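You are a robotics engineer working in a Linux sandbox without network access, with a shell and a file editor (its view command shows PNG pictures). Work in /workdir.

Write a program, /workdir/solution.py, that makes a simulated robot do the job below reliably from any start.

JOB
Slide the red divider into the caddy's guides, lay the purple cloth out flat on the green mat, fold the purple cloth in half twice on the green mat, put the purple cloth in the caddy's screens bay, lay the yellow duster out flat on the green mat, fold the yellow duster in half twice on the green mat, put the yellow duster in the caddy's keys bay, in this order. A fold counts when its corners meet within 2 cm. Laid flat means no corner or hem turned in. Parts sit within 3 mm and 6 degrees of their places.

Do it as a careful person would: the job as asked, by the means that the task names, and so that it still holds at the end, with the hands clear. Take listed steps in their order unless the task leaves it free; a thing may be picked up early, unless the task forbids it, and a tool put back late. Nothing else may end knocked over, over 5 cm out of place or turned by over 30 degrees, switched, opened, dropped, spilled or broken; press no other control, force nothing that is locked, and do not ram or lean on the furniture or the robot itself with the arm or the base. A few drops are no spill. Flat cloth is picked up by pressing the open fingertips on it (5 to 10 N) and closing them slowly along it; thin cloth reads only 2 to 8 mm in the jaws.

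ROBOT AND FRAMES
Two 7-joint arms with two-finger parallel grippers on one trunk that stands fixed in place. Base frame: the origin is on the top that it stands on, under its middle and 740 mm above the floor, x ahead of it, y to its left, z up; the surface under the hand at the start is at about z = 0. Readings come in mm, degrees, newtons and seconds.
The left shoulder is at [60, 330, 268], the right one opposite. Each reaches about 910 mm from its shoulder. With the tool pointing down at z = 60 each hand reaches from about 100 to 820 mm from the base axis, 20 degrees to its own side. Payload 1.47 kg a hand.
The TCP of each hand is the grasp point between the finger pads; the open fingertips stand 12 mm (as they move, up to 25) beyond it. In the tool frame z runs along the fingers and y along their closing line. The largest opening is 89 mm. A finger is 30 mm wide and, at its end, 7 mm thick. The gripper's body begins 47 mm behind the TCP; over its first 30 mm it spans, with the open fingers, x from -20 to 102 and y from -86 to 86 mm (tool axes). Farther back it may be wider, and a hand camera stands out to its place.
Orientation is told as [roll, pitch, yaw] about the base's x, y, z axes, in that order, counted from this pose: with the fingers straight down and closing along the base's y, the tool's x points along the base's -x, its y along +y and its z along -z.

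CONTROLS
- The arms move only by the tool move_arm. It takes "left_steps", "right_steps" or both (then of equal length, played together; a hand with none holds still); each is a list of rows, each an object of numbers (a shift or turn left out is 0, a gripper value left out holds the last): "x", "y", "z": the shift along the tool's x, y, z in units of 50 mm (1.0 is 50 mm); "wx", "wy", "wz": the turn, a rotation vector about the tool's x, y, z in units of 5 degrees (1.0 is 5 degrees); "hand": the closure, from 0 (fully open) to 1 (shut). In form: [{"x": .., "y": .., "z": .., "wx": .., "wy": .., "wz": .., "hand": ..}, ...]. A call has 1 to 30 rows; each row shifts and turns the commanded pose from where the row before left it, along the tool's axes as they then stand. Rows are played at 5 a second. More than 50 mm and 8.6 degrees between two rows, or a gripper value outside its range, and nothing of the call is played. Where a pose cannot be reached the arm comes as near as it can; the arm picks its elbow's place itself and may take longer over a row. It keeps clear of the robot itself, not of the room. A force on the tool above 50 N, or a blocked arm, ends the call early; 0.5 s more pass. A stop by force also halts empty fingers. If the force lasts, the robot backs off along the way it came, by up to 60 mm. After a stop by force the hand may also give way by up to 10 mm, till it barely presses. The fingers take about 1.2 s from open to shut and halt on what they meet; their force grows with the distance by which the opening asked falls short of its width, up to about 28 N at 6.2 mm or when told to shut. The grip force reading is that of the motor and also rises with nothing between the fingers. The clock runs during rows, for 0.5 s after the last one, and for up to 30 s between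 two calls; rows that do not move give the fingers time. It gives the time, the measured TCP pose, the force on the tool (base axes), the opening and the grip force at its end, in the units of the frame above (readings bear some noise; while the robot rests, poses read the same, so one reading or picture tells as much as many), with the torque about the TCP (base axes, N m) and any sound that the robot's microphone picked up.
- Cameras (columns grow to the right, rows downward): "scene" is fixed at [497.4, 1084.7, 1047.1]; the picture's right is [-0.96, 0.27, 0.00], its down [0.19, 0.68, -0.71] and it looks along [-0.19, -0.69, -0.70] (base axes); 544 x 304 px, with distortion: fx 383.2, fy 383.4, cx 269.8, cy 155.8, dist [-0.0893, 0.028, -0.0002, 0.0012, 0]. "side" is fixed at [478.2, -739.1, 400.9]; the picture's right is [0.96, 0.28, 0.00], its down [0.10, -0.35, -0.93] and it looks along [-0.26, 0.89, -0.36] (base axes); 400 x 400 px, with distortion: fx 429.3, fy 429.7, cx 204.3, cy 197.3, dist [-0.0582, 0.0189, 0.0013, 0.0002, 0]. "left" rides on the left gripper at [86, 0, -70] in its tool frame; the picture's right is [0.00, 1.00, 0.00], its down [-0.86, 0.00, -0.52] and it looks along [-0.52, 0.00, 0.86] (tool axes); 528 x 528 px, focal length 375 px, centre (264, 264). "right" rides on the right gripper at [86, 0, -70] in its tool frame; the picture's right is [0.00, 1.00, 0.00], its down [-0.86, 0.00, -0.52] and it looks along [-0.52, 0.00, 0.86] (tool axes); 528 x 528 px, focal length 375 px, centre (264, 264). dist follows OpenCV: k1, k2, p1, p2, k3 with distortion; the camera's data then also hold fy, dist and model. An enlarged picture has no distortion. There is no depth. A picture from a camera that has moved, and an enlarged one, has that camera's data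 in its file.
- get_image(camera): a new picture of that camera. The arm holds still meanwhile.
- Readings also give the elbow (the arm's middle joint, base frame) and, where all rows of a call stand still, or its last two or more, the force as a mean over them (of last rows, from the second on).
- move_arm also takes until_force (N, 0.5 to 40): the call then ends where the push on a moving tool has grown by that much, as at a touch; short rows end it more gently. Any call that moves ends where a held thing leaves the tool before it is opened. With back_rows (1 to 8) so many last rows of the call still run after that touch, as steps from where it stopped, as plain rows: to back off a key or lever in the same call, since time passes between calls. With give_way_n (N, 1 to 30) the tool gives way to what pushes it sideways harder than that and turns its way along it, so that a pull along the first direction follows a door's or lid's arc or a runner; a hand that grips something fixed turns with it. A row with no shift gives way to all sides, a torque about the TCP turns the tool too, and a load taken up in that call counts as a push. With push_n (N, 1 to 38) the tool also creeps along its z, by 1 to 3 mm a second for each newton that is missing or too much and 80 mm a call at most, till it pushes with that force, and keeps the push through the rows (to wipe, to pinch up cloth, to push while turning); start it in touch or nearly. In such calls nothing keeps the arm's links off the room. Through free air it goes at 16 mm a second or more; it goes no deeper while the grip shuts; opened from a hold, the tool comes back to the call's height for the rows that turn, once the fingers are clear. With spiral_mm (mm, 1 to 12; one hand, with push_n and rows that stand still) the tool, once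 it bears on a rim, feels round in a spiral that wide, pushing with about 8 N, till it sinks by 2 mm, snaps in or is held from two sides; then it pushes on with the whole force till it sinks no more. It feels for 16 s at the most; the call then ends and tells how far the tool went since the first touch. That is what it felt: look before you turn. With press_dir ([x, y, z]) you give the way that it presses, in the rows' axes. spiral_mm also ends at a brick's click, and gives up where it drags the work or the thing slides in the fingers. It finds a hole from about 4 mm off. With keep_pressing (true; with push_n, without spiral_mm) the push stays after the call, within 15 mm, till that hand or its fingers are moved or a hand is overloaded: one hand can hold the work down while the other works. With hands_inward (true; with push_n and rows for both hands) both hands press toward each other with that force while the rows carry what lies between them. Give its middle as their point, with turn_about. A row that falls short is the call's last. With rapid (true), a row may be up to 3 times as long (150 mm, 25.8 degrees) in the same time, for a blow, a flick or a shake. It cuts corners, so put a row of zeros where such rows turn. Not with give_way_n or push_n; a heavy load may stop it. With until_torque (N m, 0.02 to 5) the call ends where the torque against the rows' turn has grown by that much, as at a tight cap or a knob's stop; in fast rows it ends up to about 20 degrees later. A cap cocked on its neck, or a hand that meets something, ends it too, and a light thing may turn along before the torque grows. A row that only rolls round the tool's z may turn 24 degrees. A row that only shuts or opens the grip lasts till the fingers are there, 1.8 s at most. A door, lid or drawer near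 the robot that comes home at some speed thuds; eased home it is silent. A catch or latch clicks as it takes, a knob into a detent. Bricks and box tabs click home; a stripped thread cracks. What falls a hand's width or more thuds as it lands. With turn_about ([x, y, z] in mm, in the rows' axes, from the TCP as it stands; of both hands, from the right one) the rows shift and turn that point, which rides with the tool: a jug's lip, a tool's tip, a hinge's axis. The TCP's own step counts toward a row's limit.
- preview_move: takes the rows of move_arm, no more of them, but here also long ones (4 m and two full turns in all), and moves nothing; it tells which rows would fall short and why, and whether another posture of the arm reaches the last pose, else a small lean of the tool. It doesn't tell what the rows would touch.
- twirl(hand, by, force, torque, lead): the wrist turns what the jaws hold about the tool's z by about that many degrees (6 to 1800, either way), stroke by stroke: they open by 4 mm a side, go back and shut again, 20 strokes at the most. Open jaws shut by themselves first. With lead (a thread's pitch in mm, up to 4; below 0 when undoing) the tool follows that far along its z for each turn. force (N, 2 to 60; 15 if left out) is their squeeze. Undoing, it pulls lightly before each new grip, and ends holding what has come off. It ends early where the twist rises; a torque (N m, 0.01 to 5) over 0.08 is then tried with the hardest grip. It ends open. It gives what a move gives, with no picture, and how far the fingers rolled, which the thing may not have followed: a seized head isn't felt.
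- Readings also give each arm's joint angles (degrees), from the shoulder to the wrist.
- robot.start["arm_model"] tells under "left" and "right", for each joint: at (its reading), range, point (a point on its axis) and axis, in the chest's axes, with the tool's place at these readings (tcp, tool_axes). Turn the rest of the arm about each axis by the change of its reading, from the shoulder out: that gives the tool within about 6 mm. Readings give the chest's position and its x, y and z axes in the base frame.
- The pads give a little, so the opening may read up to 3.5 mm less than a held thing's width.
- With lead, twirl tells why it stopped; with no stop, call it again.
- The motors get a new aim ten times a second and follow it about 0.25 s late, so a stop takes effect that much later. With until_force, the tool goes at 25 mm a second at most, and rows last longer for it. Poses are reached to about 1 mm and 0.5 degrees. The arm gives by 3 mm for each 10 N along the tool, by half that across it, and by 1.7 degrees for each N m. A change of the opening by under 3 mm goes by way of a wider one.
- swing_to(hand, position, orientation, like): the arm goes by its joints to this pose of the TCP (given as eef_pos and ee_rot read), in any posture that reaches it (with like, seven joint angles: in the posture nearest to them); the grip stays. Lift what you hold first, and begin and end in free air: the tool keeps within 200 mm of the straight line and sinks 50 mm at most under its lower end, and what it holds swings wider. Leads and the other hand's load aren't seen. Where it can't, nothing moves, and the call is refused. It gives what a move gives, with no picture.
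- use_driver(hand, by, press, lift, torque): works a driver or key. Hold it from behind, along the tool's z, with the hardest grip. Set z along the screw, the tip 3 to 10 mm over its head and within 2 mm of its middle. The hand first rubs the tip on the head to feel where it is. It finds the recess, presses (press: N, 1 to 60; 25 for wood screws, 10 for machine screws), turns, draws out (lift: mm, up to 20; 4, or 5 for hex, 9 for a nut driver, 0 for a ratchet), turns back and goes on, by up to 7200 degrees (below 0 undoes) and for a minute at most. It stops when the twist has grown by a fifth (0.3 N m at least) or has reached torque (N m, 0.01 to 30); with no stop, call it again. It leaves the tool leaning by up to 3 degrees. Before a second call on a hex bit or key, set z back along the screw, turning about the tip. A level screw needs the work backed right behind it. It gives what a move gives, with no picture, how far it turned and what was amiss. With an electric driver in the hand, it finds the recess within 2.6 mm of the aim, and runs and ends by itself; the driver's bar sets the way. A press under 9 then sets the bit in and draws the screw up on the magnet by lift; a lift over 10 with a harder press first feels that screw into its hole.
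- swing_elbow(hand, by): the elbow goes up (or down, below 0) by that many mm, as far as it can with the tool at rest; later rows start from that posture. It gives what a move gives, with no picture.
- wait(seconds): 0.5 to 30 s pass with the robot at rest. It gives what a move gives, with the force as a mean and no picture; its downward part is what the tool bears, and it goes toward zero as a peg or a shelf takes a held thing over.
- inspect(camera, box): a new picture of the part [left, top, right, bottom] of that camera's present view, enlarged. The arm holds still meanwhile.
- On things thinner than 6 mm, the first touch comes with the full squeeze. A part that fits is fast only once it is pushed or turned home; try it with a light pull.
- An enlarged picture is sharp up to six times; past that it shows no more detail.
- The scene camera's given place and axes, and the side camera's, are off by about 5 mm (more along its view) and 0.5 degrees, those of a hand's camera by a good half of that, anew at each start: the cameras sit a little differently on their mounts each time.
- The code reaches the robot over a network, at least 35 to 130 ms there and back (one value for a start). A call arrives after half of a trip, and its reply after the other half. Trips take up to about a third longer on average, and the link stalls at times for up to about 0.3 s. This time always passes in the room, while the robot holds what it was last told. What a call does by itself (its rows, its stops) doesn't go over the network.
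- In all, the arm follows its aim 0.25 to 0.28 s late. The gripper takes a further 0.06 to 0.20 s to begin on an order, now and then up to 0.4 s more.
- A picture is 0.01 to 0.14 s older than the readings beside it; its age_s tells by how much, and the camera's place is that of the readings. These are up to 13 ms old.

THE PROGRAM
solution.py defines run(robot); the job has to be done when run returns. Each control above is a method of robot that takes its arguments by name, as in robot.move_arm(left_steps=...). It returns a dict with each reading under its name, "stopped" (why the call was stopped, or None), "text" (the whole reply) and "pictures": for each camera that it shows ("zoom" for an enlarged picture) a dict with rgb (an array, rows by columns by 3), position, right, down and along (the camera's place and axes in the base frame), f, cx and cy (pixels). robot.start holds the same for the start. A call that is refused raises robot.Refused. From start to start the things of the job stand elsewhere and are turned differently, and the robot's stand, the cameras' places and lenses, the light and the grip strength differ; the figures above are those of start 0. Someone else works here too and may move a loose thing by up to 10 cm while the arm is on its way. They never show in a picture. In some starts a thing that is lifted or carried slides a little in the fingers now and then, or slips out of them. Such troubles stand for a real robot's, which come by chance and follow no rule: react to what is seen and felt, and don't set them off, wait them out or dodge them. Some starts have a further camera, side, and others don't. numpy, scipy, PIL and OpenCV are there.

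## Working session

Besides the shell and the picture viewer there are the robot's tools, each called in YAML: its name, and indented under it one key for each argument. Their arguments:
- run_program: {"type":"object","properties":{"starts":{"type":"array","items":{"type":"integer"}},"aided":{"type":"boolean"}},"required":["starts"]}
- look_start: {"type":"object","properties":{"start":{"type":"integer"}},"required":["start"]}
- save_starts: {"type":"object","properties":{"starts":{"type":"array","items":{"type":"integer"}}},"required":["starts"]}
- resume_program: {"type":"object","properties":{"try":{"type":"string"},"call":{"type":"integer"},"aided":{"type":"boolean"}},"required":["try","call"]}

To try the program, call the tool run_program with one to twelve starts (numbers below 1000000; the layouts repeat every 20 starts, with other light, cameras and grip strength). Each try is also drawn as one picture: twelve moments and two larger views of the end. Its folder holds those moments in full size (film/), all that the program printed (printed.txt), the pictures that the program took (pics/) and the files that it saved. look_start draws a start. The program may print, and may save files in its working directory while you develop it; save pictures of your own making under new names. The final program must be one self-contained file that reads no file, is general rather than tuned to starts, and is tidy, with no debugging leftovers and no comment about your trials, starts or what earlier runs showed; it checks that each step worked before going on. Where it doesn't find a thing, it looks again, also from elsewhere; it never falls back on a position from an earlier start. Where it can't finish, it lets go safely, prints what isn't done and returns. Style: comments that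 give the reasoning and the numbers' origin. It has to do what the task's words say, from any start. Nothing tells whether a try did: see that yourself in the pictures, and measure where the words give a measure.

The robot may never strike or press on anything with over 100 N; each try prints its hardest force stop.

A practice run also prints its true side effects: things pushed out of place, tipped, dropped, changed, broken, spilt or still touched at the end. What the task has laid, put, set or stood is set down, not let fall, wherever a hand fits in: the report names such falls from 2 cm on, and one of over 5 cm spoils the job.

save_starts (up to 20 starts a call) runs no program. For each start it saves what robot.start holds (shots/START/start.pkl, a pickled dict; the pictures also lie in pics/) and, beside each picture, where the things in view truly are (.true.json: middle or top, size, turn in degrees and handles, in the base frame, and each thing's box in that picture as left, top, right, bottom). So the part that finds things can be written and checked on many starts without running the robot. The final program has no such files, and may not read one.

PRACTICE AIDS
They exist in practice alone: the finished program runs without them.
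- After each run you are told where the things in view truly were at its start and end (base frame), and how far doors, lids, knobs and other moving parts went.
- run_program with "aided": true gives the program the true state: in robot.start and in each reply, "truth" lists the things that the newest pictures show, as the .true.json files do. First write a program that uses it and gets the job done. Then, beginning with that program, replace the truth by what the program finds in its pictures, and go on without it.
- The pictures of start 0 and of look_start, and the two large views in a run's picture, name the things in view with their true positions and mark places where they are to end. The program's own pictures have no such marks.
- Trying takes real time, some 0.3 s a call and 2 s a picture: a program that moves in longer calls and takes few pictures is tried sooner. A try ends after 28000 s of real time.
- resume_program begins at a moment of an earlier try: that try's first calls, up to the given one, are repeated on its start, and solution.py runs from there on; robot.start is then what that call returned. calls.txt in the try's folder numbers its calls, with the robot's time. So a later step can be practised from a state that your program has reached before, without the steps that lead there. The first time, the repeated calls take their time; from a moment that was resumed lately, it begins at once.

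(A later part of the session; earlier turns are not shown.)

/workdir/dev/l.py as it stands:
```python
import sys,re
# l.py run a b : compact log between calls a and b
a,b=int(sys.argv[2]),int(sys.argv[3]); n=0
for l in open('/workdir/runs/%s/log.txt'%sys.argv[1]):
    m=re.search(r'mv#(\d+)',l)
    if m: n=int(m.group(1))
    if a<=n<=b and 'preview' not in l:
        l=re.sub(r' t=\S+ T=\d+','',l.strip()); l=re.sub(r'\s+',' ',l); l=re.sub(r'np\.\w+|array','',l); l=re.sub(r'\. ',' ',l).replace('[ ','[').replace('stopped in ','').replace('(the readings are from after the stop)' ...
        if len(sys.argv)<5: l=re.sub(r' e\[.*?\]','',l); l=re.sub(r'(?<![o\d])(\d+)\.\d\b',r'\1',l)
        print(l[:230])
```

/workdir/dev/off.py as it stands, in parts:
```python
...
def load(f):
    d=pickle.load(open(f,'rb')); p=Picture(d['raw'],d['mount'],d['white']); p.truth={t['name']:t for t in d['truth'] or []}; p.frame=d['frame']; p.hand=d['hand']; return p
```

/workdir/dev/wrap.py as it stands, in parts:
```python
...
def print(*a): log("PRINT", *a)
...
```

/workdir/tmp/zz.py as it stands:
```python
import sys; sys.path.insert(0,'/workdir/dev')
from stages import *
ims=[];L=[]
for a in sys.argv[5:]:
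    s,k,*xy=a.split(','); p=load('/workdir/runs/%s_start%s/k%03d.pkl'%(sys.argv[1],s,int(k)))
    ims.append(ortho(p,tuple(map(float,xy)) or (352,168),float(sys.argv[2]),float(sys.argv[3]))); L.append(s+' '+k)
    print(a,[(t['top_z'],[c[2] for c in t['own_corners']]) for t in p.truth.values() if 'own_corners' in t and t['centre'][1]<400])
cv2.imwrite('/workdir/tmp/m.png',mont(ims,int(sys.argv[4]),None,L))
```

View /workdir/tmp/m.png

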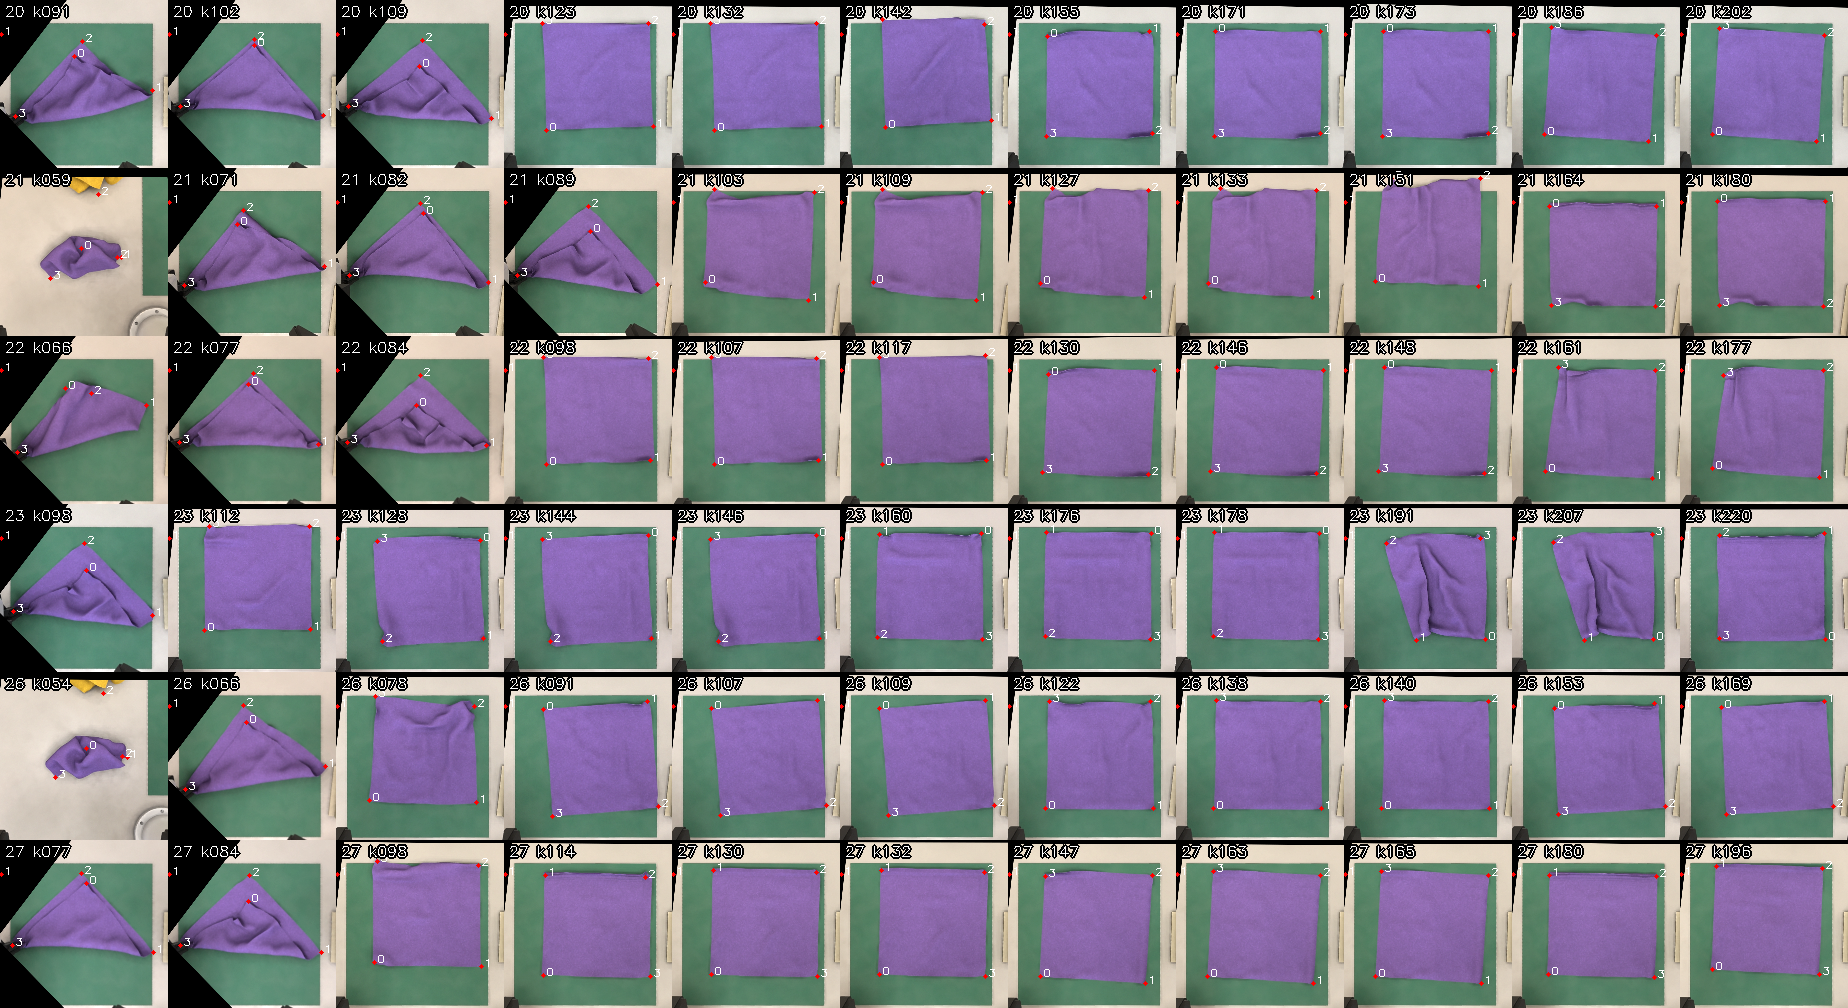

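```bash
cd /workdir && python3 dev/l.py 039_start20 123 132 | cut -c1-260; echo; python3 dev/l.py 039_start21 103 109| cut -c1-260; echo;  python3 dev/l.py 039_start25 129 135| cut -c1-260; echo; grep -n -E "FLAT|FOLD|TAKE|NEAT|STOW|HANG|SHAPE k... cover" runs/039_start24/log.txt | cut -c1-200
```

```text
mv#128 15 l [466 282 64 -177 -0 2] F[0 0 0] o36.2 r [258 275 41 -177 0 2] F[-0 0 0] o36.1
mv#129 5 l [466 283 109 -177 -0 2] F[0 -0 -0] o47.9 r [259 277 111 -177 0 2 ] F[-0 0 0] o48.0
mv#130 11 r [348 -140 259 -147 -0 -0] F[0 -0 -0] o48.0
mv#131 9 l [292 167 335 -180 -18 0 ] F[-0 0 0] o88.9
TRUTH k132 [[235, 284, 3], [245, 29, 6], [488, 41, 3], [489, 293, 7]] open 0.97 top 14
SHAPE k132 cover 0.99 corners [[235, 283], [245, 32], [489, 39], [490, 291]] sides [251 244 252 254] missing [1 0 1 0] crooked [1 1 2 2]
NOTE sm
LACKS [1 2 1 1 0 1 0 2 0 0 0 0 0 2 7 5 3 2 1 0 1 1 0 2 2 1 1 1.]
IRON

mv#105 22 l [265 283 102 -97 -1 0] F[-0 0 0] o35.6 r [244 81 72 -277 -2 0] F[-0 0 -0] o35.9
mv#106 5 l [266 284 148 -97 -1 0] F[-0 1 -0] o47.5 r [241 80 118 -277 -2 0] F[0 1 0] o48.0
mv#107 18 r [348 -138 261 -146 0 -0 ] F[0 -0 -1] o48.0
mv#108 13 l [293 164 335 -179 -19 -0] F[-0 0 0] o88.6
TRUTH k109 [[272, 306, 3], [230, 59, 3], [486, 46, 3], [494, 284, 7]] open 0.92 top 23
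SHAPE k109 cover 0.94 corners [[229, 58], [484, 46], [470, 299], [254, 308]] sides [255 253 216 250] missing [4 1 0 8] crooked [1 13 2 4]
NOTE sm
LACKS [0 1 1 2 2 1 1 2 7 9 14 21 15 2 6 1 2 2 1 0 3 16 8 4 1 1 0 1.]
IRON

mv#129 14 l [291 165 335 -179 -18 -0] F[-0 0 0] o88.8
TRUTH k130 [[222, 285, 13], [471, 287, 14], [472, 31, 12], [224, 33, 3]] open 0.98 top 14
SHAPE k130 cover 1.02 corners [[220, 284], [218, 33], [471, 29], [478, 286]] sides [250 252 256 257] missing [1 6 0 5] crooked [0 2 2 0]
FLAT
mv#131 21 l [227 227 101 -90 -2 0 ] F[0 0 -0] o35.6 r [226 57 71 -271 -1 0] F[-0 0 -0] o36.5
mv#132 5 l [226 227 146 -90 -2 0 ] F[-0 0 -0] o47.9 r [225 56 117 -270 -1 0 ] F[0 -0 0] o48.5
AGAIN
EXC Traceback (most recent call last):
File "solution.py", line 1348, in run
try: dev_run(Proxy(robot))
~~~~~~~^^^^^^^^^^^^^^
File "solution.py", line 1367, in dev_run
Cloth(B, colour, colour).put_away(end); log("DONE")
~~~~~~~~~~~~~~~~~~~~~~~~~~~~~~~~~^^^^^
File "solution.py", line 1286, in put_away
raise Unfinished(f"the {self.name} does not stay folded")
<run_path>.Unfinished: the purple does not stay folded

END real 295

56:SHAPE k054 cover 0.21 corners [[197, 606], [184, 415], [286, 408], [299, 599]] sides [191.3 102.2 191.3 102.2] missing [19.  34.4 15.6 45. ] crooked [29.2 22.6 29.7 36.1]
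63:TAKE 26.0 {'left': 1.6}
77:TAKE 26.0 {'right': 1.4}
101:TAKE 26.0 {'right': 2.0}
113:SHAPE k097 cover 1.00 corners [[240, 280], [248, 29], [494, 36], [494, 290]] sides [251.3 246.1 253.5 254.1] missing [0.5 0.5 3.  1.8] crooked [2.4 1.4 1.6 1.9]
121:TAKE 28.0 {'left': 1.9, 'right': 1.9}
130:SHAPE k110 cover 0.97 corners [[220, 291], [225, 38], [467, 39], [465, 294]] sides [253.4 242.1 254.5 244.8] missing [1.  6.3 0.6 1.2] crooked [1.9 0.8 1.1 0.6]
151:SHAPE k126 cover 1.01 corners [[223, 292], [224, 38], [477, 39], [475, 294]] sides [253.8 253.3 254.4 251.9] missing [0.6 6.9 3.7 1.1] crooked [2.1 1.1 2.1 0.8]
156:SHAPE k128 cover 1.01 corners [[223, 292], [224, 38], [478, 39], [475, 294]] sides [253.8 253.7 254.5 251.9] missing [0.4 7.1 4.  1.1] crooked [2.1 1.1 2.2 0.8]
157:FLAT
163:TAKE 28.0 {'left': 2.3, 'right': 1.7}
169:SHAPE k138 cover 0.50 corners [[354, 293], [347, 40], [478, 38], [474, 294]] sides [253.  131.1 256.4 120. ] missing [2.5 2.5 3.6 1.3] crooked [2.1 1.3 1.9 2.6]
189:SHAPE k153 cover 0.51 corners [[350, 293], [349, 40], [478, 38], [476, 294]] sides [253.2 129.2 256.1 125.5] missing [3.9 1.1 3.3 0.3] crooked [2.6 1.9 3.7 2.6]
190:FOLD1
191:NEAT [-0.5  3.2  1.2  4.1] 3.9 3.7
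197:TAKE 45.0 {'left': 2.8}
202:SHAPE k162 cover 0.26 corners [[348, 169], [479, 165], [483, 290], [360, 300]] sides [130.9 125.1 123.2 132.3] missing [3.1 1.1 4.8 6.4] crooked [0.5 2.2 2.5 0.9]
221:SHAPE k176 cover 0.27 corners [[357, 300], [347, 171], [480, 165], [488, 300]] sides [129.4 132.9 135.5 131.1] missing [ 4.8  2.6  1.5 14. ] crooked [0.9 0.5 2.7 3.1]
222:FOLD2
223:NEAT [3.4 5.1 6.9 9.5] 14.0 3.1
230:TAKE 36.0 {'right': 2.5}
235:HANG
240:SHAPE k189 cover 0.27 corners [[168, -102], [181, -227], [309, -223], [305, -87]] sides [126.  128.2 135.8 137. ] missing [0.8 0.4 1.9 8.8] crooked [0.8 1.8 6.7 0.9]
241:STOWED -15.2
247:SHAPE k192 cover 0.28 corners [[391, 552], [429, 386], [515, 409], [491, 606]] sides [170.3  89.3 198.5 113.9] missing [27.8 19.3 15.2  1.1] crooked [15.3  9.8 15.8 20.7]
254:TAKE 26.0 {'left': 2.1}
267:TAKE 26.0 {'right': 2.0}
291:TAKE 26.0 {'right': 2.3}
303:SHAPE k234 cover 0.97 corners [[248, 42], [493, 48], [498, 295], [243, 294]] sides [244.9 247.2 254.5 251.6] missing [ 7.5  0.6 15.4  1.8] crooked [ 3.6  4.1 10.7  1.2]
311:TAKE 28.0 {'left': 2.3, 'right': 1.7}
320:SHAPE k247 cover 0.97 corners [[218, 286], [224, 32], [466, 33], [464, 287]] sides [254.  242.  253.5 246.9] missing [14.6  1.4  7.1  1.7] crooked [ 2.2  0.6  0.8 11.1]
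341:SHAPE k263 cover 1.00 corners [[218, 286], [226, 30], [476, 35], [475, 286]] sides [256.2 250.  251.7 256.9] missing [14.8  2.   0.6  2.1] crooked [ 1.8  1.5  0.9 10.8]
353:SHAPE k271 cover 1.01 corners [[218, 286], [226, 30], [476, 34], [475, 286]] sides [256.5 250.  251.9 257.3] missing [7.4 1.8 0.6 2. ] crooked [2.3 1.5 0.7 4.2]
361:TAKE 28.0 {'left': 2.0, 'right': 2.1}
370:SHAPE k284 cover 0.89 corners [[466, 299], [207, 261], [281, 35], [497, 55]] sides [262.  237.4 216.3 245.5] missing [14.8 10.4  0.7 14.2] crooked [7.3 9.5 6.  8.5]
391:SHAPE k300 cover 0.92 corners [[477, 297], [212, 261], [280, 36], [504, 51]] sides [266.6 235.4 224.1 248.2] missing [6.6 9.8 0.3 2.8] crooked [3.3 9.2 1.3 4.2]
416:SHAPE k318 cover 0.96 corners [[477, 297], [219, 263], [262, 29], [502, 48]] sides [259.6 237.4 241.  249.9] missing [6.7 3.1 3.7 7.2] crooked [3.2 9.1 1.2 3.4]
424:TAKE 28.0 {'left': 2.0, 'right': 1.8}
433:SHAPE k331 cover 0.98 corners [[222, 298], [219, 47], [463, 36], [469, 291]] sides [251.1 243.8 254.7 247. ] missing [1.9 4.3 0.3 2.8] crooked [1.5 2.9 2.  2.5]
454:SHAPE k347 cover 1.01 corners [[222, 297], [219, 47], [474, 36], [477, 292]] sides [250.7 255.2 255.8 254.8] missing [1.7 4.3 1.4 3.5] crooked [1.6 3.1 1.7 2.7]
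```

```bash
cd /workdir && grep -n -A6 "^PLAN" runs/039_start20/log.txt | cut -c1-330 | head -12; grep -n -B1 -A3 "^PLAN" runs/039_start21/log.txt | cut -c1-330 | head -12; grep -n -A3 "^FLAT" runs/039_start2[45]/log.txt | cut -c1-300; cat dev/head.py 2>/dev/null | head -80; ls dev; cat dev/build.sh
```

```text
140:PLAN 24.9 {'left': ([467.0, 293.0], -178), 'right': ([259.0, 285.0], -178)} [{'left': -90.09209425876489, 'right': -90.09209425876486}, 0.0]
141-  mv#128 15 t=249.3 T=304 l [ 466.7  282.3   64.6 -177.6   -0.2    2.2] e[-0.3 -1.6 21.6] F[0.7 0.5 0.9] o36.2 r [ 258.8  275.1   41.5 -177.8    0.3    2.1] e[-0.6 -0.7 -1.5] F[-0.7  0.2  0.4] o36.1  
142-  mv#129 5 t=251.5 T=305 l [ 466.6  283.7  109.1 -177.6   -0.2    2.2] e[ 0.1 -0.3 -0.9] F[ 0.2 -0.1 -0.4] o47.9 r [ 259.4  277.   111.6 -177.8    0.3    2. ] e[0.7 0.3 1.6] F[-0.3  0.1  0.3] o48.0  
143-  mv#130 11 t=254.2 T=306 r [ 348.7 -140.   259.4 -147.1   -0.1   -0.3] e[-1.3  0.  -0.6] F[ 0.6 -0.2 -0.1] o48.0  
144-  mv#131 9 t=256.6 T=308 l [ 292.7  167.7  335.6 -180.1  -18.9    0. ] e[-0.2  0.8 -0.2] F[-0.5  0.   0.3] o88.9  
145-   TRUTH k132 [[235, 284, 3], [245, 29, 6], [488, 41, 3], [489, 293, 7]] open 0.97 top 14.0
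146-SHAPE k132 cover 0.99 corners [[235, 283], [245, 32], [489, 39], [490, 291]] sides [251.4 244.3 252.  254.5] missing [1.4 0.2 1.7 0.1] crooked [1.1 1.1 2.5 2.3]
--
163:PLAN 3.7 {'left': ([243.0, 253.0], -86), 'right': ([256.0, 48.0], -266)} [{'left': -90.09209425876489, 'right': -270.09209425876486}, 0.0]
164-  mv#144 20 t=285.3 T=337 l [251.8 254.5  42.7 -86.4  -1.7  -0. ] e[-0.5  0.7 -0.3] F[-0.4 -0.3 -0.2] o35.9 r [ 264.2   49.4   41.5 -266.5   -1.9    0.1] e[-0.5  1.  -1.5] F[ 0.3 -0.4 -0.2] o36.3  
165-  mv#145 3 t=286.5 T=338 l [253.4 254.4  31.6 -86.4  -1.8  -0. ] e[ 1.1  0.6 -0.4] F[-0.1  0.2 -0.3] o35.9 r [ 263.5   48.8   32.5 -266.5   -1.9    0.1] e[-1.2  0.4  0.5] F[-0.8  0.4  0.6] o36.3  
166-  mv#146 11 t=289.2 T=343 l [264.9 254.9  27.6 -86.6  -1.8  -0. ] e[ 1.6  0.4 -4.4] F[-1.2 -0.5  9.9] o14.1 r [ 275.6   50.5   27.8 -266.4   -2.2    0.1] e[-0.   1.4 -4.2] F[-2.8 -2.9  9.4] o14.5 {'push_n': 10} 
116-BARE [(37, [494.0, 283.0], [263.0, 308.0]), (12, [263.0, 308.0], [233.0, 60.0]), (11, [233.0, 60.0], [485.0, 47.0]), (46, [485.0, 47.0], [494.0, 283.0])]
117:PLAN 13.1 {'left': ([257.0, 287.0], -97), 'right': ([233.0, 82.0], -277)} [{'left': -89.92070687137684, 'right': -269.92070687137686}, 0.0]
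118-  mv#105 22 t=227.5 T=300 l [265.9 283.9 102.3 -97.   -1.7   0.6] e[-0.6 -2.2 59.3] F[-0.3  0.3  0.6] o35.6 r [ 244.7   81.    72.9 -277.1   -2.1    0.4] e[ 2.2  0.3 29.9] F[-0.3  0.2 -0.2] o35.9  
119-  mv#106 5 t=229.5 T=301 l [266.  284.2 148.2 -97.   -1.8   0.6] e[ 1.5 -0.2  0.9] F[-0.1  1.1 -0.4] o47.5 r [ 241.6   80.7  118.2 -277.1   -2.1    0.4] e[-1.5 -0.6  0.3] F[0.8 1.5 0.7] o48.0  
120-  mv#107 18 t=233.7 T=303 r [ 348.8 -138.9  261.1 -146.7    0.1   -0. ] e[-1.2  1.1  1.1] F[ 0.5 -0.3 -1.4] o48.0  
--
149-BARE [(33, [496.0, 278.0], [262.0, 308.0]), (9, [262.0, 308.0], [239.0, 60.0]), (6, [239.0, 60.0], [491.0, 51.0]), (47, [491.0, 51.0], [496.0, 278.0])]
150:PLAN 10.2 {'left': ([256.0, 287.0], -95), 'right': ([239.0, 82.0], -275)} [{'left': -89.92070687137684, 'right': -269.92070687137686}, 0.0]
151-  mv#129 22 t=281.4 T=356 l [266.6 285.4  86.2 -95.1  -1.4   0.4] e[ 1.1 -0.8 43.2] F[-0.4 -0.2  0.1] o35.9 r [ 248.6   82.8   72.7 -275.3   -2.2    0.4] e[ 0.7  1.6 29.7] F[-0.5 -0.2  0.6] o36.1  
152-  mv#130 5 t=283.3 T=357 l [264.7 285.8 132.1 -95.2  -1.8   0.6] e[-0.8  0.1  0.9] F[-0.7 -0.6  0.6] o48.3 r [ 244.3   82.8  119.  -275.3   -2.3    0.3] e[-2.6 -0.3  1.3] F[0.9 0.5 0.3] o48.0  
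153-  mv#131 18 t=287.9 T=359 r [ 349.7 -142.2  261.4 -146.7    0.1   -0. ] e[-0.3 -2.2  1.4] F[ 0.3 -0.1 -0.3] o48.0  
--
runs/039_start24/log.txt:157:FLAT
runs/039_start24/log.txt-158-  mv#129 21 t=281.2 T=365 l [233.  234.9  44.6 -90.   -2.2  -0.3] e[0.3 0.5 1.6] F[ 1.1 -1.  -0.2] o35.6 r [ 232.4   60.4   41.4 -270.    -2.3   -0.1] e[-0.7  0.  -1.6] F[-0.2  0.8  0.1] o36.0  
runs/039_start24/log.txt-159-  mv#130 3 t=282.4 T=366 l [233.1 235.9  32.9 -90.1  -2.2  -0.3] e[0.4 1.5 0.9] F[ 0.7 -0.5 -0.1] o35.6 r [ 233.3   60.3   32.1 -269.9   -2.3   -0.1] e[ 0.2 -0.1  0.1] F[ 1.   0.3 -0.2] o36.0  
runs/039_start24/log.txt-160-  mv#131 11 t=285.1 T=372 l [243.5 235.5  27.6 -90.3  -1.9  -0.2] e[-0.2  1.1 -4.4] F[-4.8  0.9 10.9] o15.0 r [ 243.    61.8   27.6 -270.    -2.     0.1] e[-1.1  1.4 -4.4] F[-5.3 -4.1 10.7] o15.2 {'push_n': 10} 
--
runs/039_start25/log.txt:150:FLAT
runs/039_start25/log.txt-151-  mv#131 21 t=266.2 T=294 l [227.8 227.1 101.3 -90.5  -2.    0. ] e[-1.1  0.3 58.3] F[ 0.4  0.1 -0.1] o35.6 r [ 226.8   57.    71.6 -271.    -1.8    0.1] e[-0.3  2.  28.6] F[-0.6  0.1 -0.4] o36.5  
runs/039_start25/log.txt-152-  mv#132 5 t=268.2 T=295 l [226.3 227.6 146.5 -90.6  -2.    0. ] e[0.1 0.5 0.2] F[-0.6  0.3 -0.8] o47.9 r [ 225.2   56.8  117.  -270.9   -1.9    0. ] e[-0.2 -0.3  0.4] F[ 0.1 -0.3  0.1] o48.5  
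runs/039_start25/log.txt-153-AGAIN
at.py
b5.py
b6.py
base.py
build.sh
clamp.py
corners.py
d1.py
d2.py
d3.py
d4.py
d5.py
d6.py
dr.py
e1.py
e2.py
e3.py
e4.py
e5.py
e6.py
e7.py
e8.py
ed.py
injaw.py
kp.py
l.py
last.sh
lint.py
mkres.sh
mont.py
off.py
q.py
rel.py
res.py
show.sh
stages.py
sum.py
takes.py
view.py
wrap.py
#!/bin/bash
cd /workdir; cat src/p*.py dev/wrap.py dev/$1.py > solution.py; python3 -c "import ast;ast.parse(open('solution.py').read())"; date
python3 dev/lint.py
```

```bash
cd /workdir && cat dev/wrap.py; ls runs/039_start21 | head -30; sed -n 104,107p runs/039_start21/calls.txt | cut -c1-400; grep -h "preview" runs/0*/log.txt | cut -c1-260 | sort | uniq -c | sort -rn | head -10
```

```text
# ---- DEV wrapper
import time, pickle, builtins
np.set_printoptions(precision=1, suppress=True, linewidth=220)
_log = open("log.txt", "w"); _T0 = time.time(); _n = [0]; LAST = {}; CALLS = [0]
FIRST_PICS = {}
def log(*a):
    builtins.print(*[("%.1f" % x if isinstance(x, float) and abs(x) > 2 else "%.2f" % x if isinstance(x, float) else x) for x in a], file=_log); _log.flush()
def print(*a): log("PRINT", *a)
def log_move(A, steps, goals, options):
    r = A.reply
    log("  mv#%d" % CALLS[0], len(next(iter(steps.values()))), "t=%.1f T=%d" % (r["t"], time.time() - _T0), *["%s %s e%s F%s o%s" % (h[0], A.measured(h), A.measured(h)[:3] - goals[h][:3], np.array(r.get(h + "_mean force", r[h + "_contact_force"])), r[h + "_opening"]) for h in goals], options or "", ("STOP " + r["stopped"][:150]) if r["stopped"] else "", *[(k, v) for k, v in r.items() if "short" in k or "sound" in k or "heard" in k])
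def keep(hand, raw, eyes):
    pickle.dump(dict(hand=hand, raw=raw, mount=eyes.mount[hand], white=eyes.white[hand], truth=LAST.get("truth"), frame=eyes.arms.frame(hand)), open("k%03d.pkl" % CALLS[0], "wb"))
def truth(name):
    return LAST.get("all", {}).get(name)
def tlog(name):
    t = next((x for x in LAST.get("truth") or [] if x["name"].startswith(name)), None)
    if t and "own_corners" in t: log("   TRUTH k%03d" % CALLS[0], np.array(t["own_corners"]).astype(int).tolist(), "open", t["lies_open"], "top", t["top_z"])
    elif t: log("   TRUTH k%03d" % CALLS[0], t["centre"], t["yaw"], t.get("tilt"))
    return t
class Proxy:
    def __init__(self, robot):
        self._r = robot; self.start = dict(robot.start); self.Refused = robot.Refused; self._note(robot.start)
        self.start["pictures"] = dict(self.start["pictures"])
        self.resumed = robot.start.get("t", 1) > 0
        if "t" not in self.start: self.start = dict(robot.wait(seconds=0.5), pictures={})
        for h in HANDS:
            if h not in self.start["pictures"]: self.start["pictures"][h] = self.get_image(camera=h)["pictures"][h]
            FIRST_PICS[h] = self.start["pictures"][h]
    def _note(self, r):
        if r.get("truth") and r.get("pictures"):
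            LAST["truth"] = r["truth"]; LAST.setdefault("all", {}).update({x["name"]: x for x in r["truth"]})
    def __getattr__(self, name):
        def call(**kw):
            r = getattr(self._r, name)(**kw); CALLS[0] += 1; self._note(r); return r
        return call
LAYOUT = [[342.8, 519.5],[428.2, 476.9],[342.8, 509.7],[392.3, 506.8],[375.0, 519.6],[385.7, 511.6],[422.2, 481.9],[372.7, 483.8],[454.0, 471.3],[418.1, 439.2],[309.3, 476.6],[396.0, 482.5],[354.7, 452.3],[372.1, 516.8],[299.9, 387.1],[368.6, 491.9],[364.2, 527.2],[388.9, 509.4],[394.5, 505.0],[387.1, 510.8]]
def layout(robot):
    return int(np.argmin(np.linalg.norm(np.array(LAYOUT) - robot.start["left_eef_pos"][:2], axis=1)))
job = run
def run(robot):
    import traceback
    try: dev_run(Proxy(robot))
    except Exception: log("EXC", traceback.format_exc())
    log("END real", time.time() - _T0)
calls.txt
film
film.png
k003.pkl
k005.pkl
k007.pkl
k009.pkl
k011.pkl
k014.pkl
k016.pkl
k018.pkl
k020.pkl
k022.pkl
k024.pkl
k025.pkl
k027.pkl
k030.pkl
k033.pkl
k035.pkl
k037.pkl
k039.pkl
k044.pkl
k045.pkl
k052.pkl
k054.pkl
k056.pkl
k059.pkl
k071.pkl
k082.pkl
k089.pkl
104 222.8 s preview_move
105 227.5 s move_arm
106 229.5 s move_arm
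107 233.7 s move_arm
      8    preview 8 right hand would fall short: row 2, 3, 4, 5 (row 2: joint 7 at its end (1 is at the shoulder); short by 52.0 mm and 56.0 degrees; another posture of the arm reaches the last pose)
      6    preview 7 left hand would fall short: row 7 (row 7: joint 2, 4 at its end (1 is at the shoulder); short by 21.0 mm and 0.0 degrees; another posture of the arm reaches the last pose)
      6    preview 7 left hand would fall short: row 5, 6, 7 (row 5: the arm would meet the robot's body; short by 31.0 mm and 0.0 degrees; no clear posture reaches the last pose from here; it does with the tool turned by [-1.0, 15.0, 0.0] degrees about the base axes)
      6    preview 6 left hand would fall short: row 6 (row 6: the arm would meet the robot's body; short by 30.0 mm and 0.0 degrees; another posture of the arm reaches the last pose)
      5    preview 7 left hand would fall short: row 6, 7 (row 6: the arm would meet the robot's body; short by 31.0 mm and 0.0 degrees; another posture of the arm reaches the last pose)
      5    preview 7 left hand would fall short: row 6, 7 (row 6: joint 2, 4 at its end (1 is at the shoulder); short by 6.0 mm and 0.0 degrees; another posture of the arm reaches the last pose)
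      5    preview 6 left hand would fall short: row 6 (row 6: joint 2, 4 at its end (1 is at the shoulder); short by 20.0 mm and 0.0 degrees; another posture of the arm reaches the last pose)
      4    preview 9 right hand would fall short: row 2, 3, 4, 5 (row 2: joint 7 at its end (1 is at the shoulder); short by 29.0 mm and 54.0 degrees; another posture of the arm reaches the last pose)
      4    preview 9 right hand would fall short: row 2, 3, 4, 5 (row 2: joint 7 at its end (1 is at the shoulder); short by 28.0 mm and 54.0 degrees; another posture of the arm reaches the last pose)
      4    preview 8 right hand would fall short: row 2, 3, 4, 5 (row 2: joint 7 at its end (1 is at the shoulder); short by 36.0 mm and 52.0 degrees; another posture of the arm reaches the last pose)
```

```bash
cd /workdir && python3 - <<'E'
import pickle,glob
f=sorted(glob.glob('shots/*/start.pkl'))[0]
s=pickle.load(open(f,'rb'))
import pprint
pprint.pprint(s['arm_model']['left'],width=160)
print(s.keys())
E
cat src/p2.py
```

```text
{'at': [-51.1, -27.44, 13.04, 122.2, 5.99, 84.66, 139.95],
 'axis': [[0.0, 0.0, -1.0],
          [-0.7782, 0.628, 0.0],
          [0.2894, 0.3586, -0.8875],
          [-0.6325, 0.7676, 0.1039],
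          [-0.7622, -0.6406, 0.0931],
          [-0.6434, 0.7655, 0.0],
          [0.0, 0.0, 1.0]],
 'point': [[60.0, 330.0, 0.0],
           [60.0, 330.0, 0.0],
           [-24.8, 224.9, 260.1],
           [12.9, 252.8, 283.6],
           [284.7, 470.6, 328.5],
           [284.7, 470.6, 328.5],
           [342.9, 519.5, 231.5]],
 'range': [[-175.0, 175.0], [-116.0, 118.0], [-175.0, 175.0], [-3.0, 181.0], [-175.0, 175.0], [-95.0, 178.0], [-175.0, 175.0]],
 'slides': [False, False, False, False, False, False, False],
 'tcp': [342.9, 519.5, 81.7],
 'tool_axes': [[-1.0, 0.0, 0.0], [0.0, 1.0, 0.0], [0.0, 0.0, -1.0]]}
dict_keys(['stopped', 'text', 't', 'left_eef_pos', 'left_ee_rot', 'left_contact_force', 'left_ft_torque', 'left_opening', 'left_grip_force', 'left_joint angles', 'left_elbow', 'right_eef_pos', 'right_ee_rot', 'right_contact_force', 'right_ft_torque', 'right_opening', 'right_grip_force', 'right_joint angles', 'right_elbow', 'chest position', 'chest axes', 'pictures', 'arm_model'])
# ------------------------------------------------------------------- cameras

# Each colour as a score that is positive on it, from r = (R - G) / sum and
# b = (B - G) / sum with the table balanced to grey.  The limits lie half way
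# between the table (0, 0) or the mat (-0.15, -0.05) and purple (0.06, 0.19),
# yellow (0.08, -0.24) or red (0.33, 0); second terms shut out wood and blue.
COLOURS = {
    "green": lambda r, b: np.minimum(-r - 0.07, 0.04 - b),
    "purple": lambda r, b: np.minimum(b + 0.3 * r - 0.08, r + 0.09),
    "yellow": lambda r, b: np.minimum(-b - 0.14, -b - 1.7 * r),
    "red": lambda r, b: r - 0.12 - np.abs(b),
}


class Picture:
    """A picture with its camera; mount corrects the camera's place and axes."""

    def __init__(self, raw, mount=np.zeros(6), white=None):
        self.raw = raw
        rgb = cv2.GaussianBlur(raw["rgb"].astype(np.float32), (0, 0), 0.7)
        if white is None:
            pale = (rgb.min(2) > 0.7 * rgb.max(2)) & (rgb.min(2) > 60)
            white = np.median(rgb[pale], 0) if pale.any() else np.ones(3)
        self.white = white
        self.rgb = (rgb * white.mean() / white).astype(np.float32)
        self.centre = np.array([raw["cx"], raw["cy"]])
        self.remount(mount)

    def remount(self, mount):
        axes = np.array([self.raw[name] for name in ("right", "down", "along")]).T
        self.place = self.raw["position"] + axes @ mount[:3]
        self.axes = axes @ turned(mount[3:])

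    def pixels(self, points):
        local = (points - self.place) @ self.axes
        return self.centre + self.raw["f"] * local[..., :2] / np.maximum(local[..., 2:], 1)

    def rays(self, pixels):
        return (pixels - self.centre) / self.raw["f"] @ self.axes.T[:2] + self.axes[:, 2]

    def on_level(self, pixels, z):
        rays = self.rays(pixels)
        return self.place[:2] + rays[..., :2] * (z - self.place[2]) / np.minimum(rays[..., 2:], -1e-3)

    def margin(self, pixels):
        """How many pixels from the picture's border."""
        return np.minimum(pixels, self.rgb.shape[1::-1] - pixels).min(-1)

    def plan(self, rect, z, scale):
        """A level rectangle's brightness, with scale pixels a mm, and each pixel's place."""
        u, v = ((np.arange(n) - (n - 1) / 2) / scale for n in np.round(rect.size * scale).astype(int))
        places = rect.middle + np.dstack(np.meshgrid(u, v)) @ rect.axes
        pixels = self.pixels(np.dstack([places, np.full(places.shape[:2], z)])) - 0.5
        return cv2.remap(self.rgb.mean(2), pixels.astype(np.float32), None, cv2.INTER_LINEAR), places

    def score(self, colour):
        red, green, blue = cv2.split(self.rgb)
        total = red + green + blue + 20  # 20 keeps the grain of dark parts colourless
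        return COLOURS[colour]((red - green) / total, (blue - green) / total)

    def blobs(self, colour, z, least):
        """Outlines, in fractions of pixels, of the patches of over least mm2, largest first."""
        score = self.score(colour)
        slope = np.dstack(np.gradient(score)[::-1])
        mask = cv2.morphologyEx((score > 0).astype(np.uint8), cv2.MORPH_CLOSE, np.ones((3, 3)))
        found = []
        for contour in cv2.findContours(mask, cv2.RETR_EXTERNAL, cv2.CHAIN_APPROX_NONE)[0]:
            u, v = contour[:, 0].T
            to_edge = -slope[v, u] * (score[v, u] / ((slope[v, u] ** 2).sum(1) + 1e-9))[:, None]
            pixels = contour[:, 0] + 0.5 + np.clip(to_edge, -1, 1)
            places = self.on_level(pixels, z)
            in_reach = min(length(places.mean(0) - s) for s in SHOULDER.values()) < 680
            if in_reach and area(places) > least:
                found.append(pixels)
        return sorted(found, key=area, reverse=True)


class Eyes:
    """The two hand cameras."""

    def __init__(self, robot, arms):
        self.robot, self.arms = robot, arms
        self.mount = {hand: np.zeros(6) for hand in HANDS}
        self.white = dict.fromkeys(HANDS)

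    def snap(self, hand, point=None, width=None):
        """A picture from where the hand is, enlarged to that width round a point if one is given."""
        if point is None:
            raw = self.robot.get_image(camera=hand)["pictures"][hand]
        else:
            whole = self.robot.start["pictures"][hand]
            whole = FIRST_PICS[hand]  # DEV
            size = len(whole["rgb"])
            place, axes = self.arms.frame(hand)
            x, y, z = (point - place) @ axes - CAMERA_IN_TOOL
            scale = whole["f"] / (0.86 * z - 0.52 * x)  # 0.86, 0.52: the camera's tilt on the hand
            half = np.clip(scale * width / 2, size / 12, size / 2)
            middle = np.clip(size / 2 + scale * np.array([y, -0.86 * x - 0.52 * z]), half, size - half)
            box = [int(v) for v in (*middle - half, *middle + half)]
            raw = self.robot.inspect(camera=hand, box=box)["pictures"]["zoom"]
        keep(hand, raw, self)  # DEV
        return Picture(raw, self.mount[hand], self.white[hand])

    def go_to(self, hand, camera, yaw=None, pitch=19.0, gap=WIDE_OPEN):
        """Put the camera at a place.  At a pitch of 19 degrees the part of the
        picture that the fingers leave free is centred straight below it."""
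        yaw = easy_yaw(hand, camera) if yaw is None else nearest(yaw, easy_yaw(hand, camera))
        lean = toward(yaw) * pitch
        self.arms.go({hand: Way(camera - tool_axes(yaw, lean) @ CAMERA_IN_TOOL, yaw, lean, gap)}, rest=2)

    def look(self, hand, *view, **options):
        self.go_to(hand, *view, **options)
        return self.snap(hand)

    def calibrate(self, hand, spot):
        """Find the camera's true mount, as that for which the mat's edges seen from
        four sides fall on one rectangle.  Returns the rectangle."""
        turns = np.array([120, 40, -40, -120])
        if self.arms.yaw(hand) < easy_yaw(hand, spot):
            turns = -turns
        pictures = [self.look(hand, at(spot, height), easy_yaw(hand, spot) + turn, pitch)
                    for turn, pitch, height in zip(turns, (14, 34, 30, 12), (370, 290, 400, 330))]
        self.white[hand] = np.median([p.white / p.white.mean() for p in pictures], 0)
        pictures = [p for p in pictures if p.blobs("green", MAT_TOP, 30000)]
        if len(pictures) < 3:
            return None
        edges = [p.blobs("green", MAT_TOP, 30000)[0] for p in pictures]
        edges = [e[p.margin(e) > 4][::3] for p, e in zip(pictures, edges)]

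        def places(mount):
            for picture in pictures:
                picture.remount(mount)
            return np.vstack([p.on_level(e, MAT_TOP) for p, e in zip(pictures, edges)])

        def misfit(x, used):
            # The mount is known to within about 3 mm and 0.3 degrees.
            expected = x[:6] / [3, 3, 3, 0.3, 0.3, 0.3]
            return np.r_[Rect(x[6:8], x[8], x[9:]).outside(places(x[:6])[used]), expected]

        mat = Rect.around(places(np.zeros(6)))
        x = np.r_[np.zeros(6), mat.middle, mat.angle, mat.size]
        for limit in (12, 4, 1.5):  # sheds the edges of whatever hides a part of the mat
            used = np.abs(misfit(x, slice(None))[:-6]) < limit
            x = least_squares(misfit, x, args=(used,)).x
        self.mount[hand] = x[:6]
        log("CALIB", hand, np.round(x, 2).tolist(), used.mean(), misfit(x, used).std())  # DEV
        return Rect(x[6:8], x[8], x[9:]) if used.mean() > 0.5 else None
```

```bash
cd /workdir && python3 tmp/zz.py 039 145 1.5 4 24,128 24,138,400,168 24,153,400,168 24,162,410,230 24,176,410,230 24,189,240,-165 20,123 22,98; grep -E "TRUTH k1(28|38|53|62|76|8.)" runs/039_start24/log.txt
```

```text
24,128 [(15.0, [14.0, 14.0, 14.0, 3.0])]
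24,138,400,168 [(20.0, [14.0, 11.0, 9.0, 8.0])]
24,153,400,168 [(14.0, [11.0, 11.0, 7.0, 13.0])]
24,162,410,230 [(36.0, [4.0, 18.0, 18.0, 3.0])]
24,176,410,230 [(20.0, [3.0, 11.0, 18.0, 3.0])]
24,189,240,-165 [(23.0, [8.0, 13.0, 22.0, 8.0])]
20,123 [(14.0, [3.0, 6.0, 3.0, 7.0])]
22,98 [(14.0, [3.0, 4.0, 1.0, 9.0])]
   TRUTH k128 [[470, 295, 14], [470, 38, 14], [232, 42, 14], [222, 295, 3]] open 0.96 top 15.0
   TRUTH k138 [[470, 295, 14], [473, 37, 11], [469, 42, 9], [417, 255, 8]] open 0.51 top 20.0
   TRUTH k153 [[474, 295, 11], [473, 37, 11], [468, 43, 7], [480, 288, 13]] open 0.52 top 14.0
   TRUTH k162 [[478, 295, 4], [477, 278, 18], [471, 281, 18], [485, 287, 3]] open 0.27 top 36.0
   TRUTH k176 [[478, 295, 3], [486, 281, 11], [471, 296, 18], [484, 287, 3]] open 0.27 top 20.0
   TRUTH k185 [[288, -60, 51], [302, -38, 80], [285, -33, 59], [295, -55, 55]] open 0.08 top 194.0
   TRUTH k189 [[294, -89, 8], [304, -111, 13], [283, -94, 22], [296, -91, 8]] open 0.27 top 23.0
```

View /workdir/tmp/m.png

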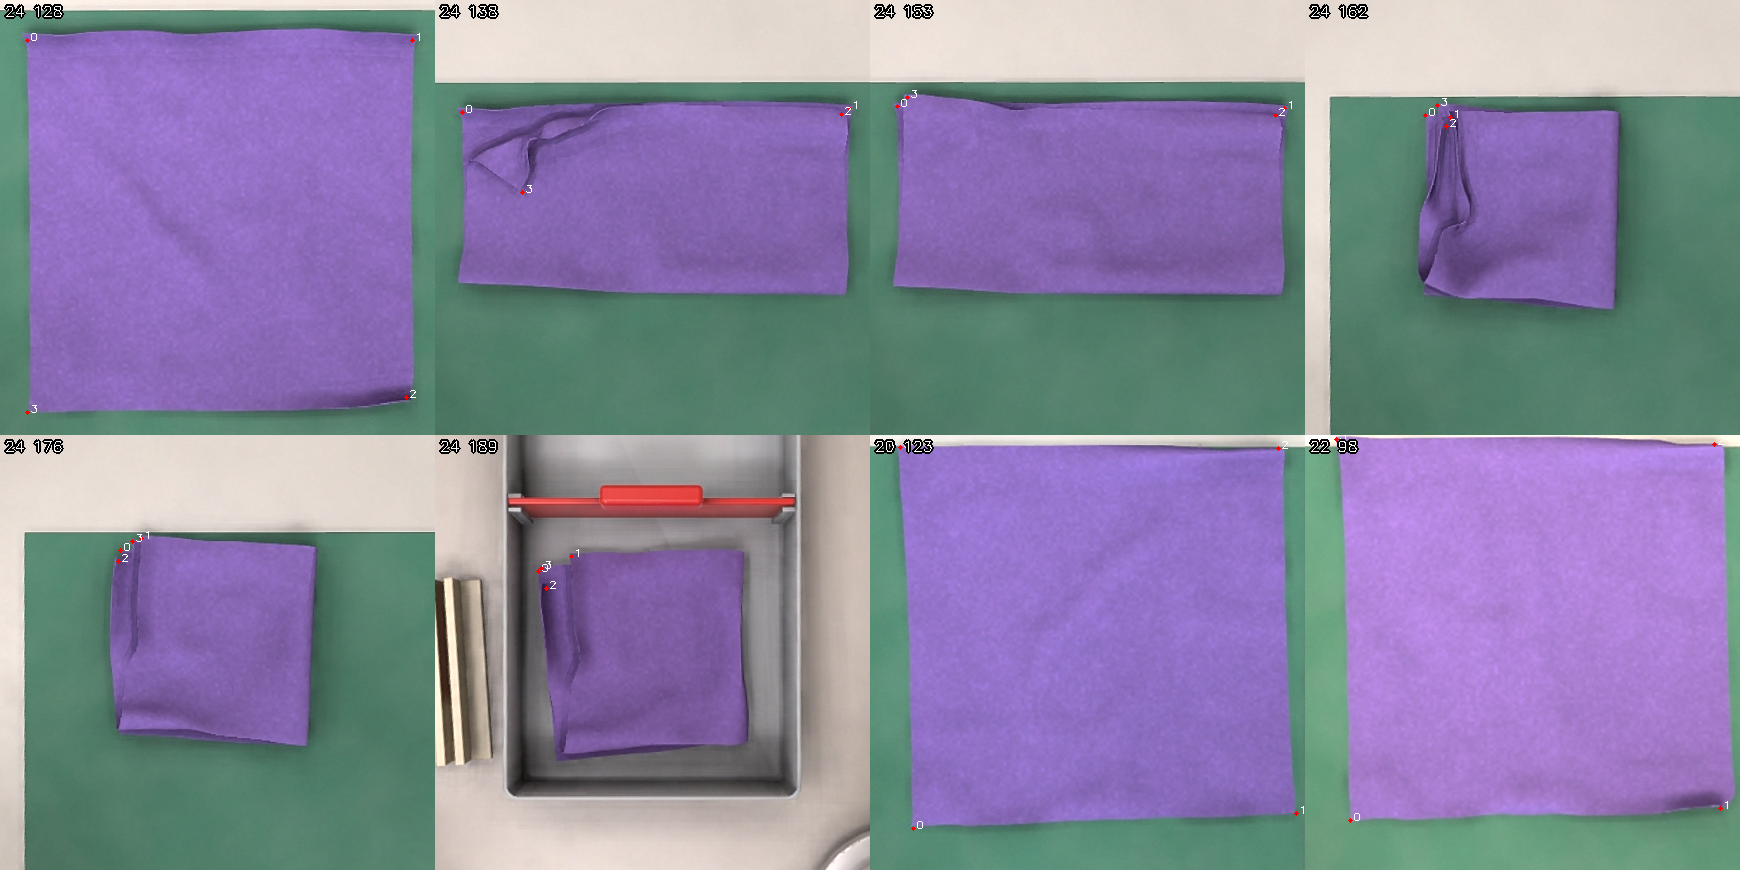

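```bash
cd /workdir && ls -la --time-style=full-iso dev/e*.py dev/d*.py old/ | cut -c30-; for f in dev/e[1-8].py; do echo "## $f"; grep -n -i -E "middle|mid|pinch" $f | head -8 | cut -c1-200; done; ls runs | sed 's/_start.*//' | uniq -c | tr '\n' ';'
```

```text
 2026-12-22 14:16:47.382728481 +0000 dev/d1.py
 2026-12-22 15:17:45.092032678 +0000 dev/d2.py
 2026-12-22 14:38:05.204340267 +0000 dev/d3.py
 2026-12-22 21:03:26.691769434 +0000 dev/d4.py
 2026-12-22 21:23:17.003718582 +0000 dev/d5.py
 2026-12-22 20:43:55.028380819 +0000 dev/d6.py
 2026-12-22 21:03:26.719769433 +0000 dev/dr.py
 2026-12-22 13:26:02.108524955 +0000 dev/e1.py
 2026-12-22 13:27:08.028522138 +0000 dev/e2.py
 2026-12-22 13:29:55.592514980 +0000 dev/e3.py
 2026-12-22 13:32:53.202612189 +0000 dev/e4.py
 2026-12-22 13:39:55.596489347 +0000 dev/e5.py
 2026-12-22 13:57:21.403280231 +0000 dev/e6.py
 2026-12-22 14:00:06.659848992 +0000 dev/e7.py
 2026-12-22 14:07:35.449530908 +0000 dev/e8.py
 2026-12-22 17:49:50.192517729 +0000 dev/ed.py



6 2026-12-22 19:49:56.959957822 +0000 .
6 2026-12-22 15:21:14.944229631 +0000 ..
6 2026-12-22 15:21:14.949485139 +0000 src1
6 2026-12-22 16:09:56.539377557 +0000 src2
6 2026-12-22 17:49:50.137296344 +0000 src3
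6 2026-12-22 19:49:56.966173191 +0000 src4
## dev/e1.py
## dev/e2.py
## dev/e3.py
## dev/e4.py
13:        d = np.array([0, -1.0]) if it % 2 == 0 else np.array([0, 1.0]); mid = np.array([340, 190])
14:        A.go(left=[W(at(mid - d * drop / 2, drop + TIP)), W(at(mid + d * (drop / 2-20), TIP + 25)), W(at(mid + d * (drop / 2-10), TIP + 10))], step=30)
16:        t = survey(A, "left", mid, N)
21:        log("PINCH", pinch(A, {"left": (p, yaw)}))
23:        A.go(left=[W(at(p + inw * 100, 300)), W(at(mid + d * 170, 440))], step=35)
## dev/e5.py
8:        res = pinch(A, {h: (v["p"] + v["n"] * (din - o / 2), yaw, v["n"] * o / 2 * P["slide"]) for h, (v, yaw) in todo.items()}, o, P["F"], rows=P["rows"], floor=P.get("floor", 2))
9:        log("PINCH", k, res)
52:    mid = (A.q["left"][:2] + A.q["right"][:2]) / 2; gap = np.linalg.norm(A.q["left"][:2] - A.q["right"][:2])
56:    run([pair(mid, th, gap, 100, 0)] + [pair(mid + (home - mid) * f, th + (90 - th) * f, gap, 100 + 220 * min(1, 1.5 * f), f) for f in (.25, .5, .75, 1)], step=35, rest=1)
## dev/e6.py
11:    C = close_look(A, N); mid = C[:,:2].mean(0)
14:        n = unit(mid - c[:2]); yaw = A.wrap(h, c, heading(n) + 90, 180)
20:    c = C[1]; n = unit(mid - c[:2]); yaw = A.wrap("left", c, heading(n) + 90, 180)
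## dev/e7.py
6:    C = np.array(t["own_corners"])[:, :2]; mid = C.mean(0)
12:        p = C[i]; n = unit(mid - p); din = (30, 38, 24, 45)[j]; o = din + 8; sl = (-0.5, -1, 0, -0.5)[j]
## dev/e8.py
6:    C = np.array(t["own_corners"])[:, :2]; mid = C.mean(0)
7:    for h, g, cs, pin, py in (("left", "right", (1, 0), mid + [0, -30], -270), ("right", "left", (2, 3), mid + [0, 30], -90)):
12:            p = np.array(t["own_corners"])[i, :2]; n = unit(mid - p)
      1 002;      1 003;      4 004;      8 005;     12 006;      1 007;      1 008;      1 009;      1 010;      8 011;      1 012;     12 013;      1 014;      1 015;      1 016;      1 017;      1 018;      1 019;      1 020;      1 021;      1 022;      1 023;      1 024;      1 025;      1 026;      1 027;     12 028;      1 029;     12 030;      1 031;      4 032;      1 033;      5 034;      6 035;     10 036;      9 037;      1 038;      8 039;
```

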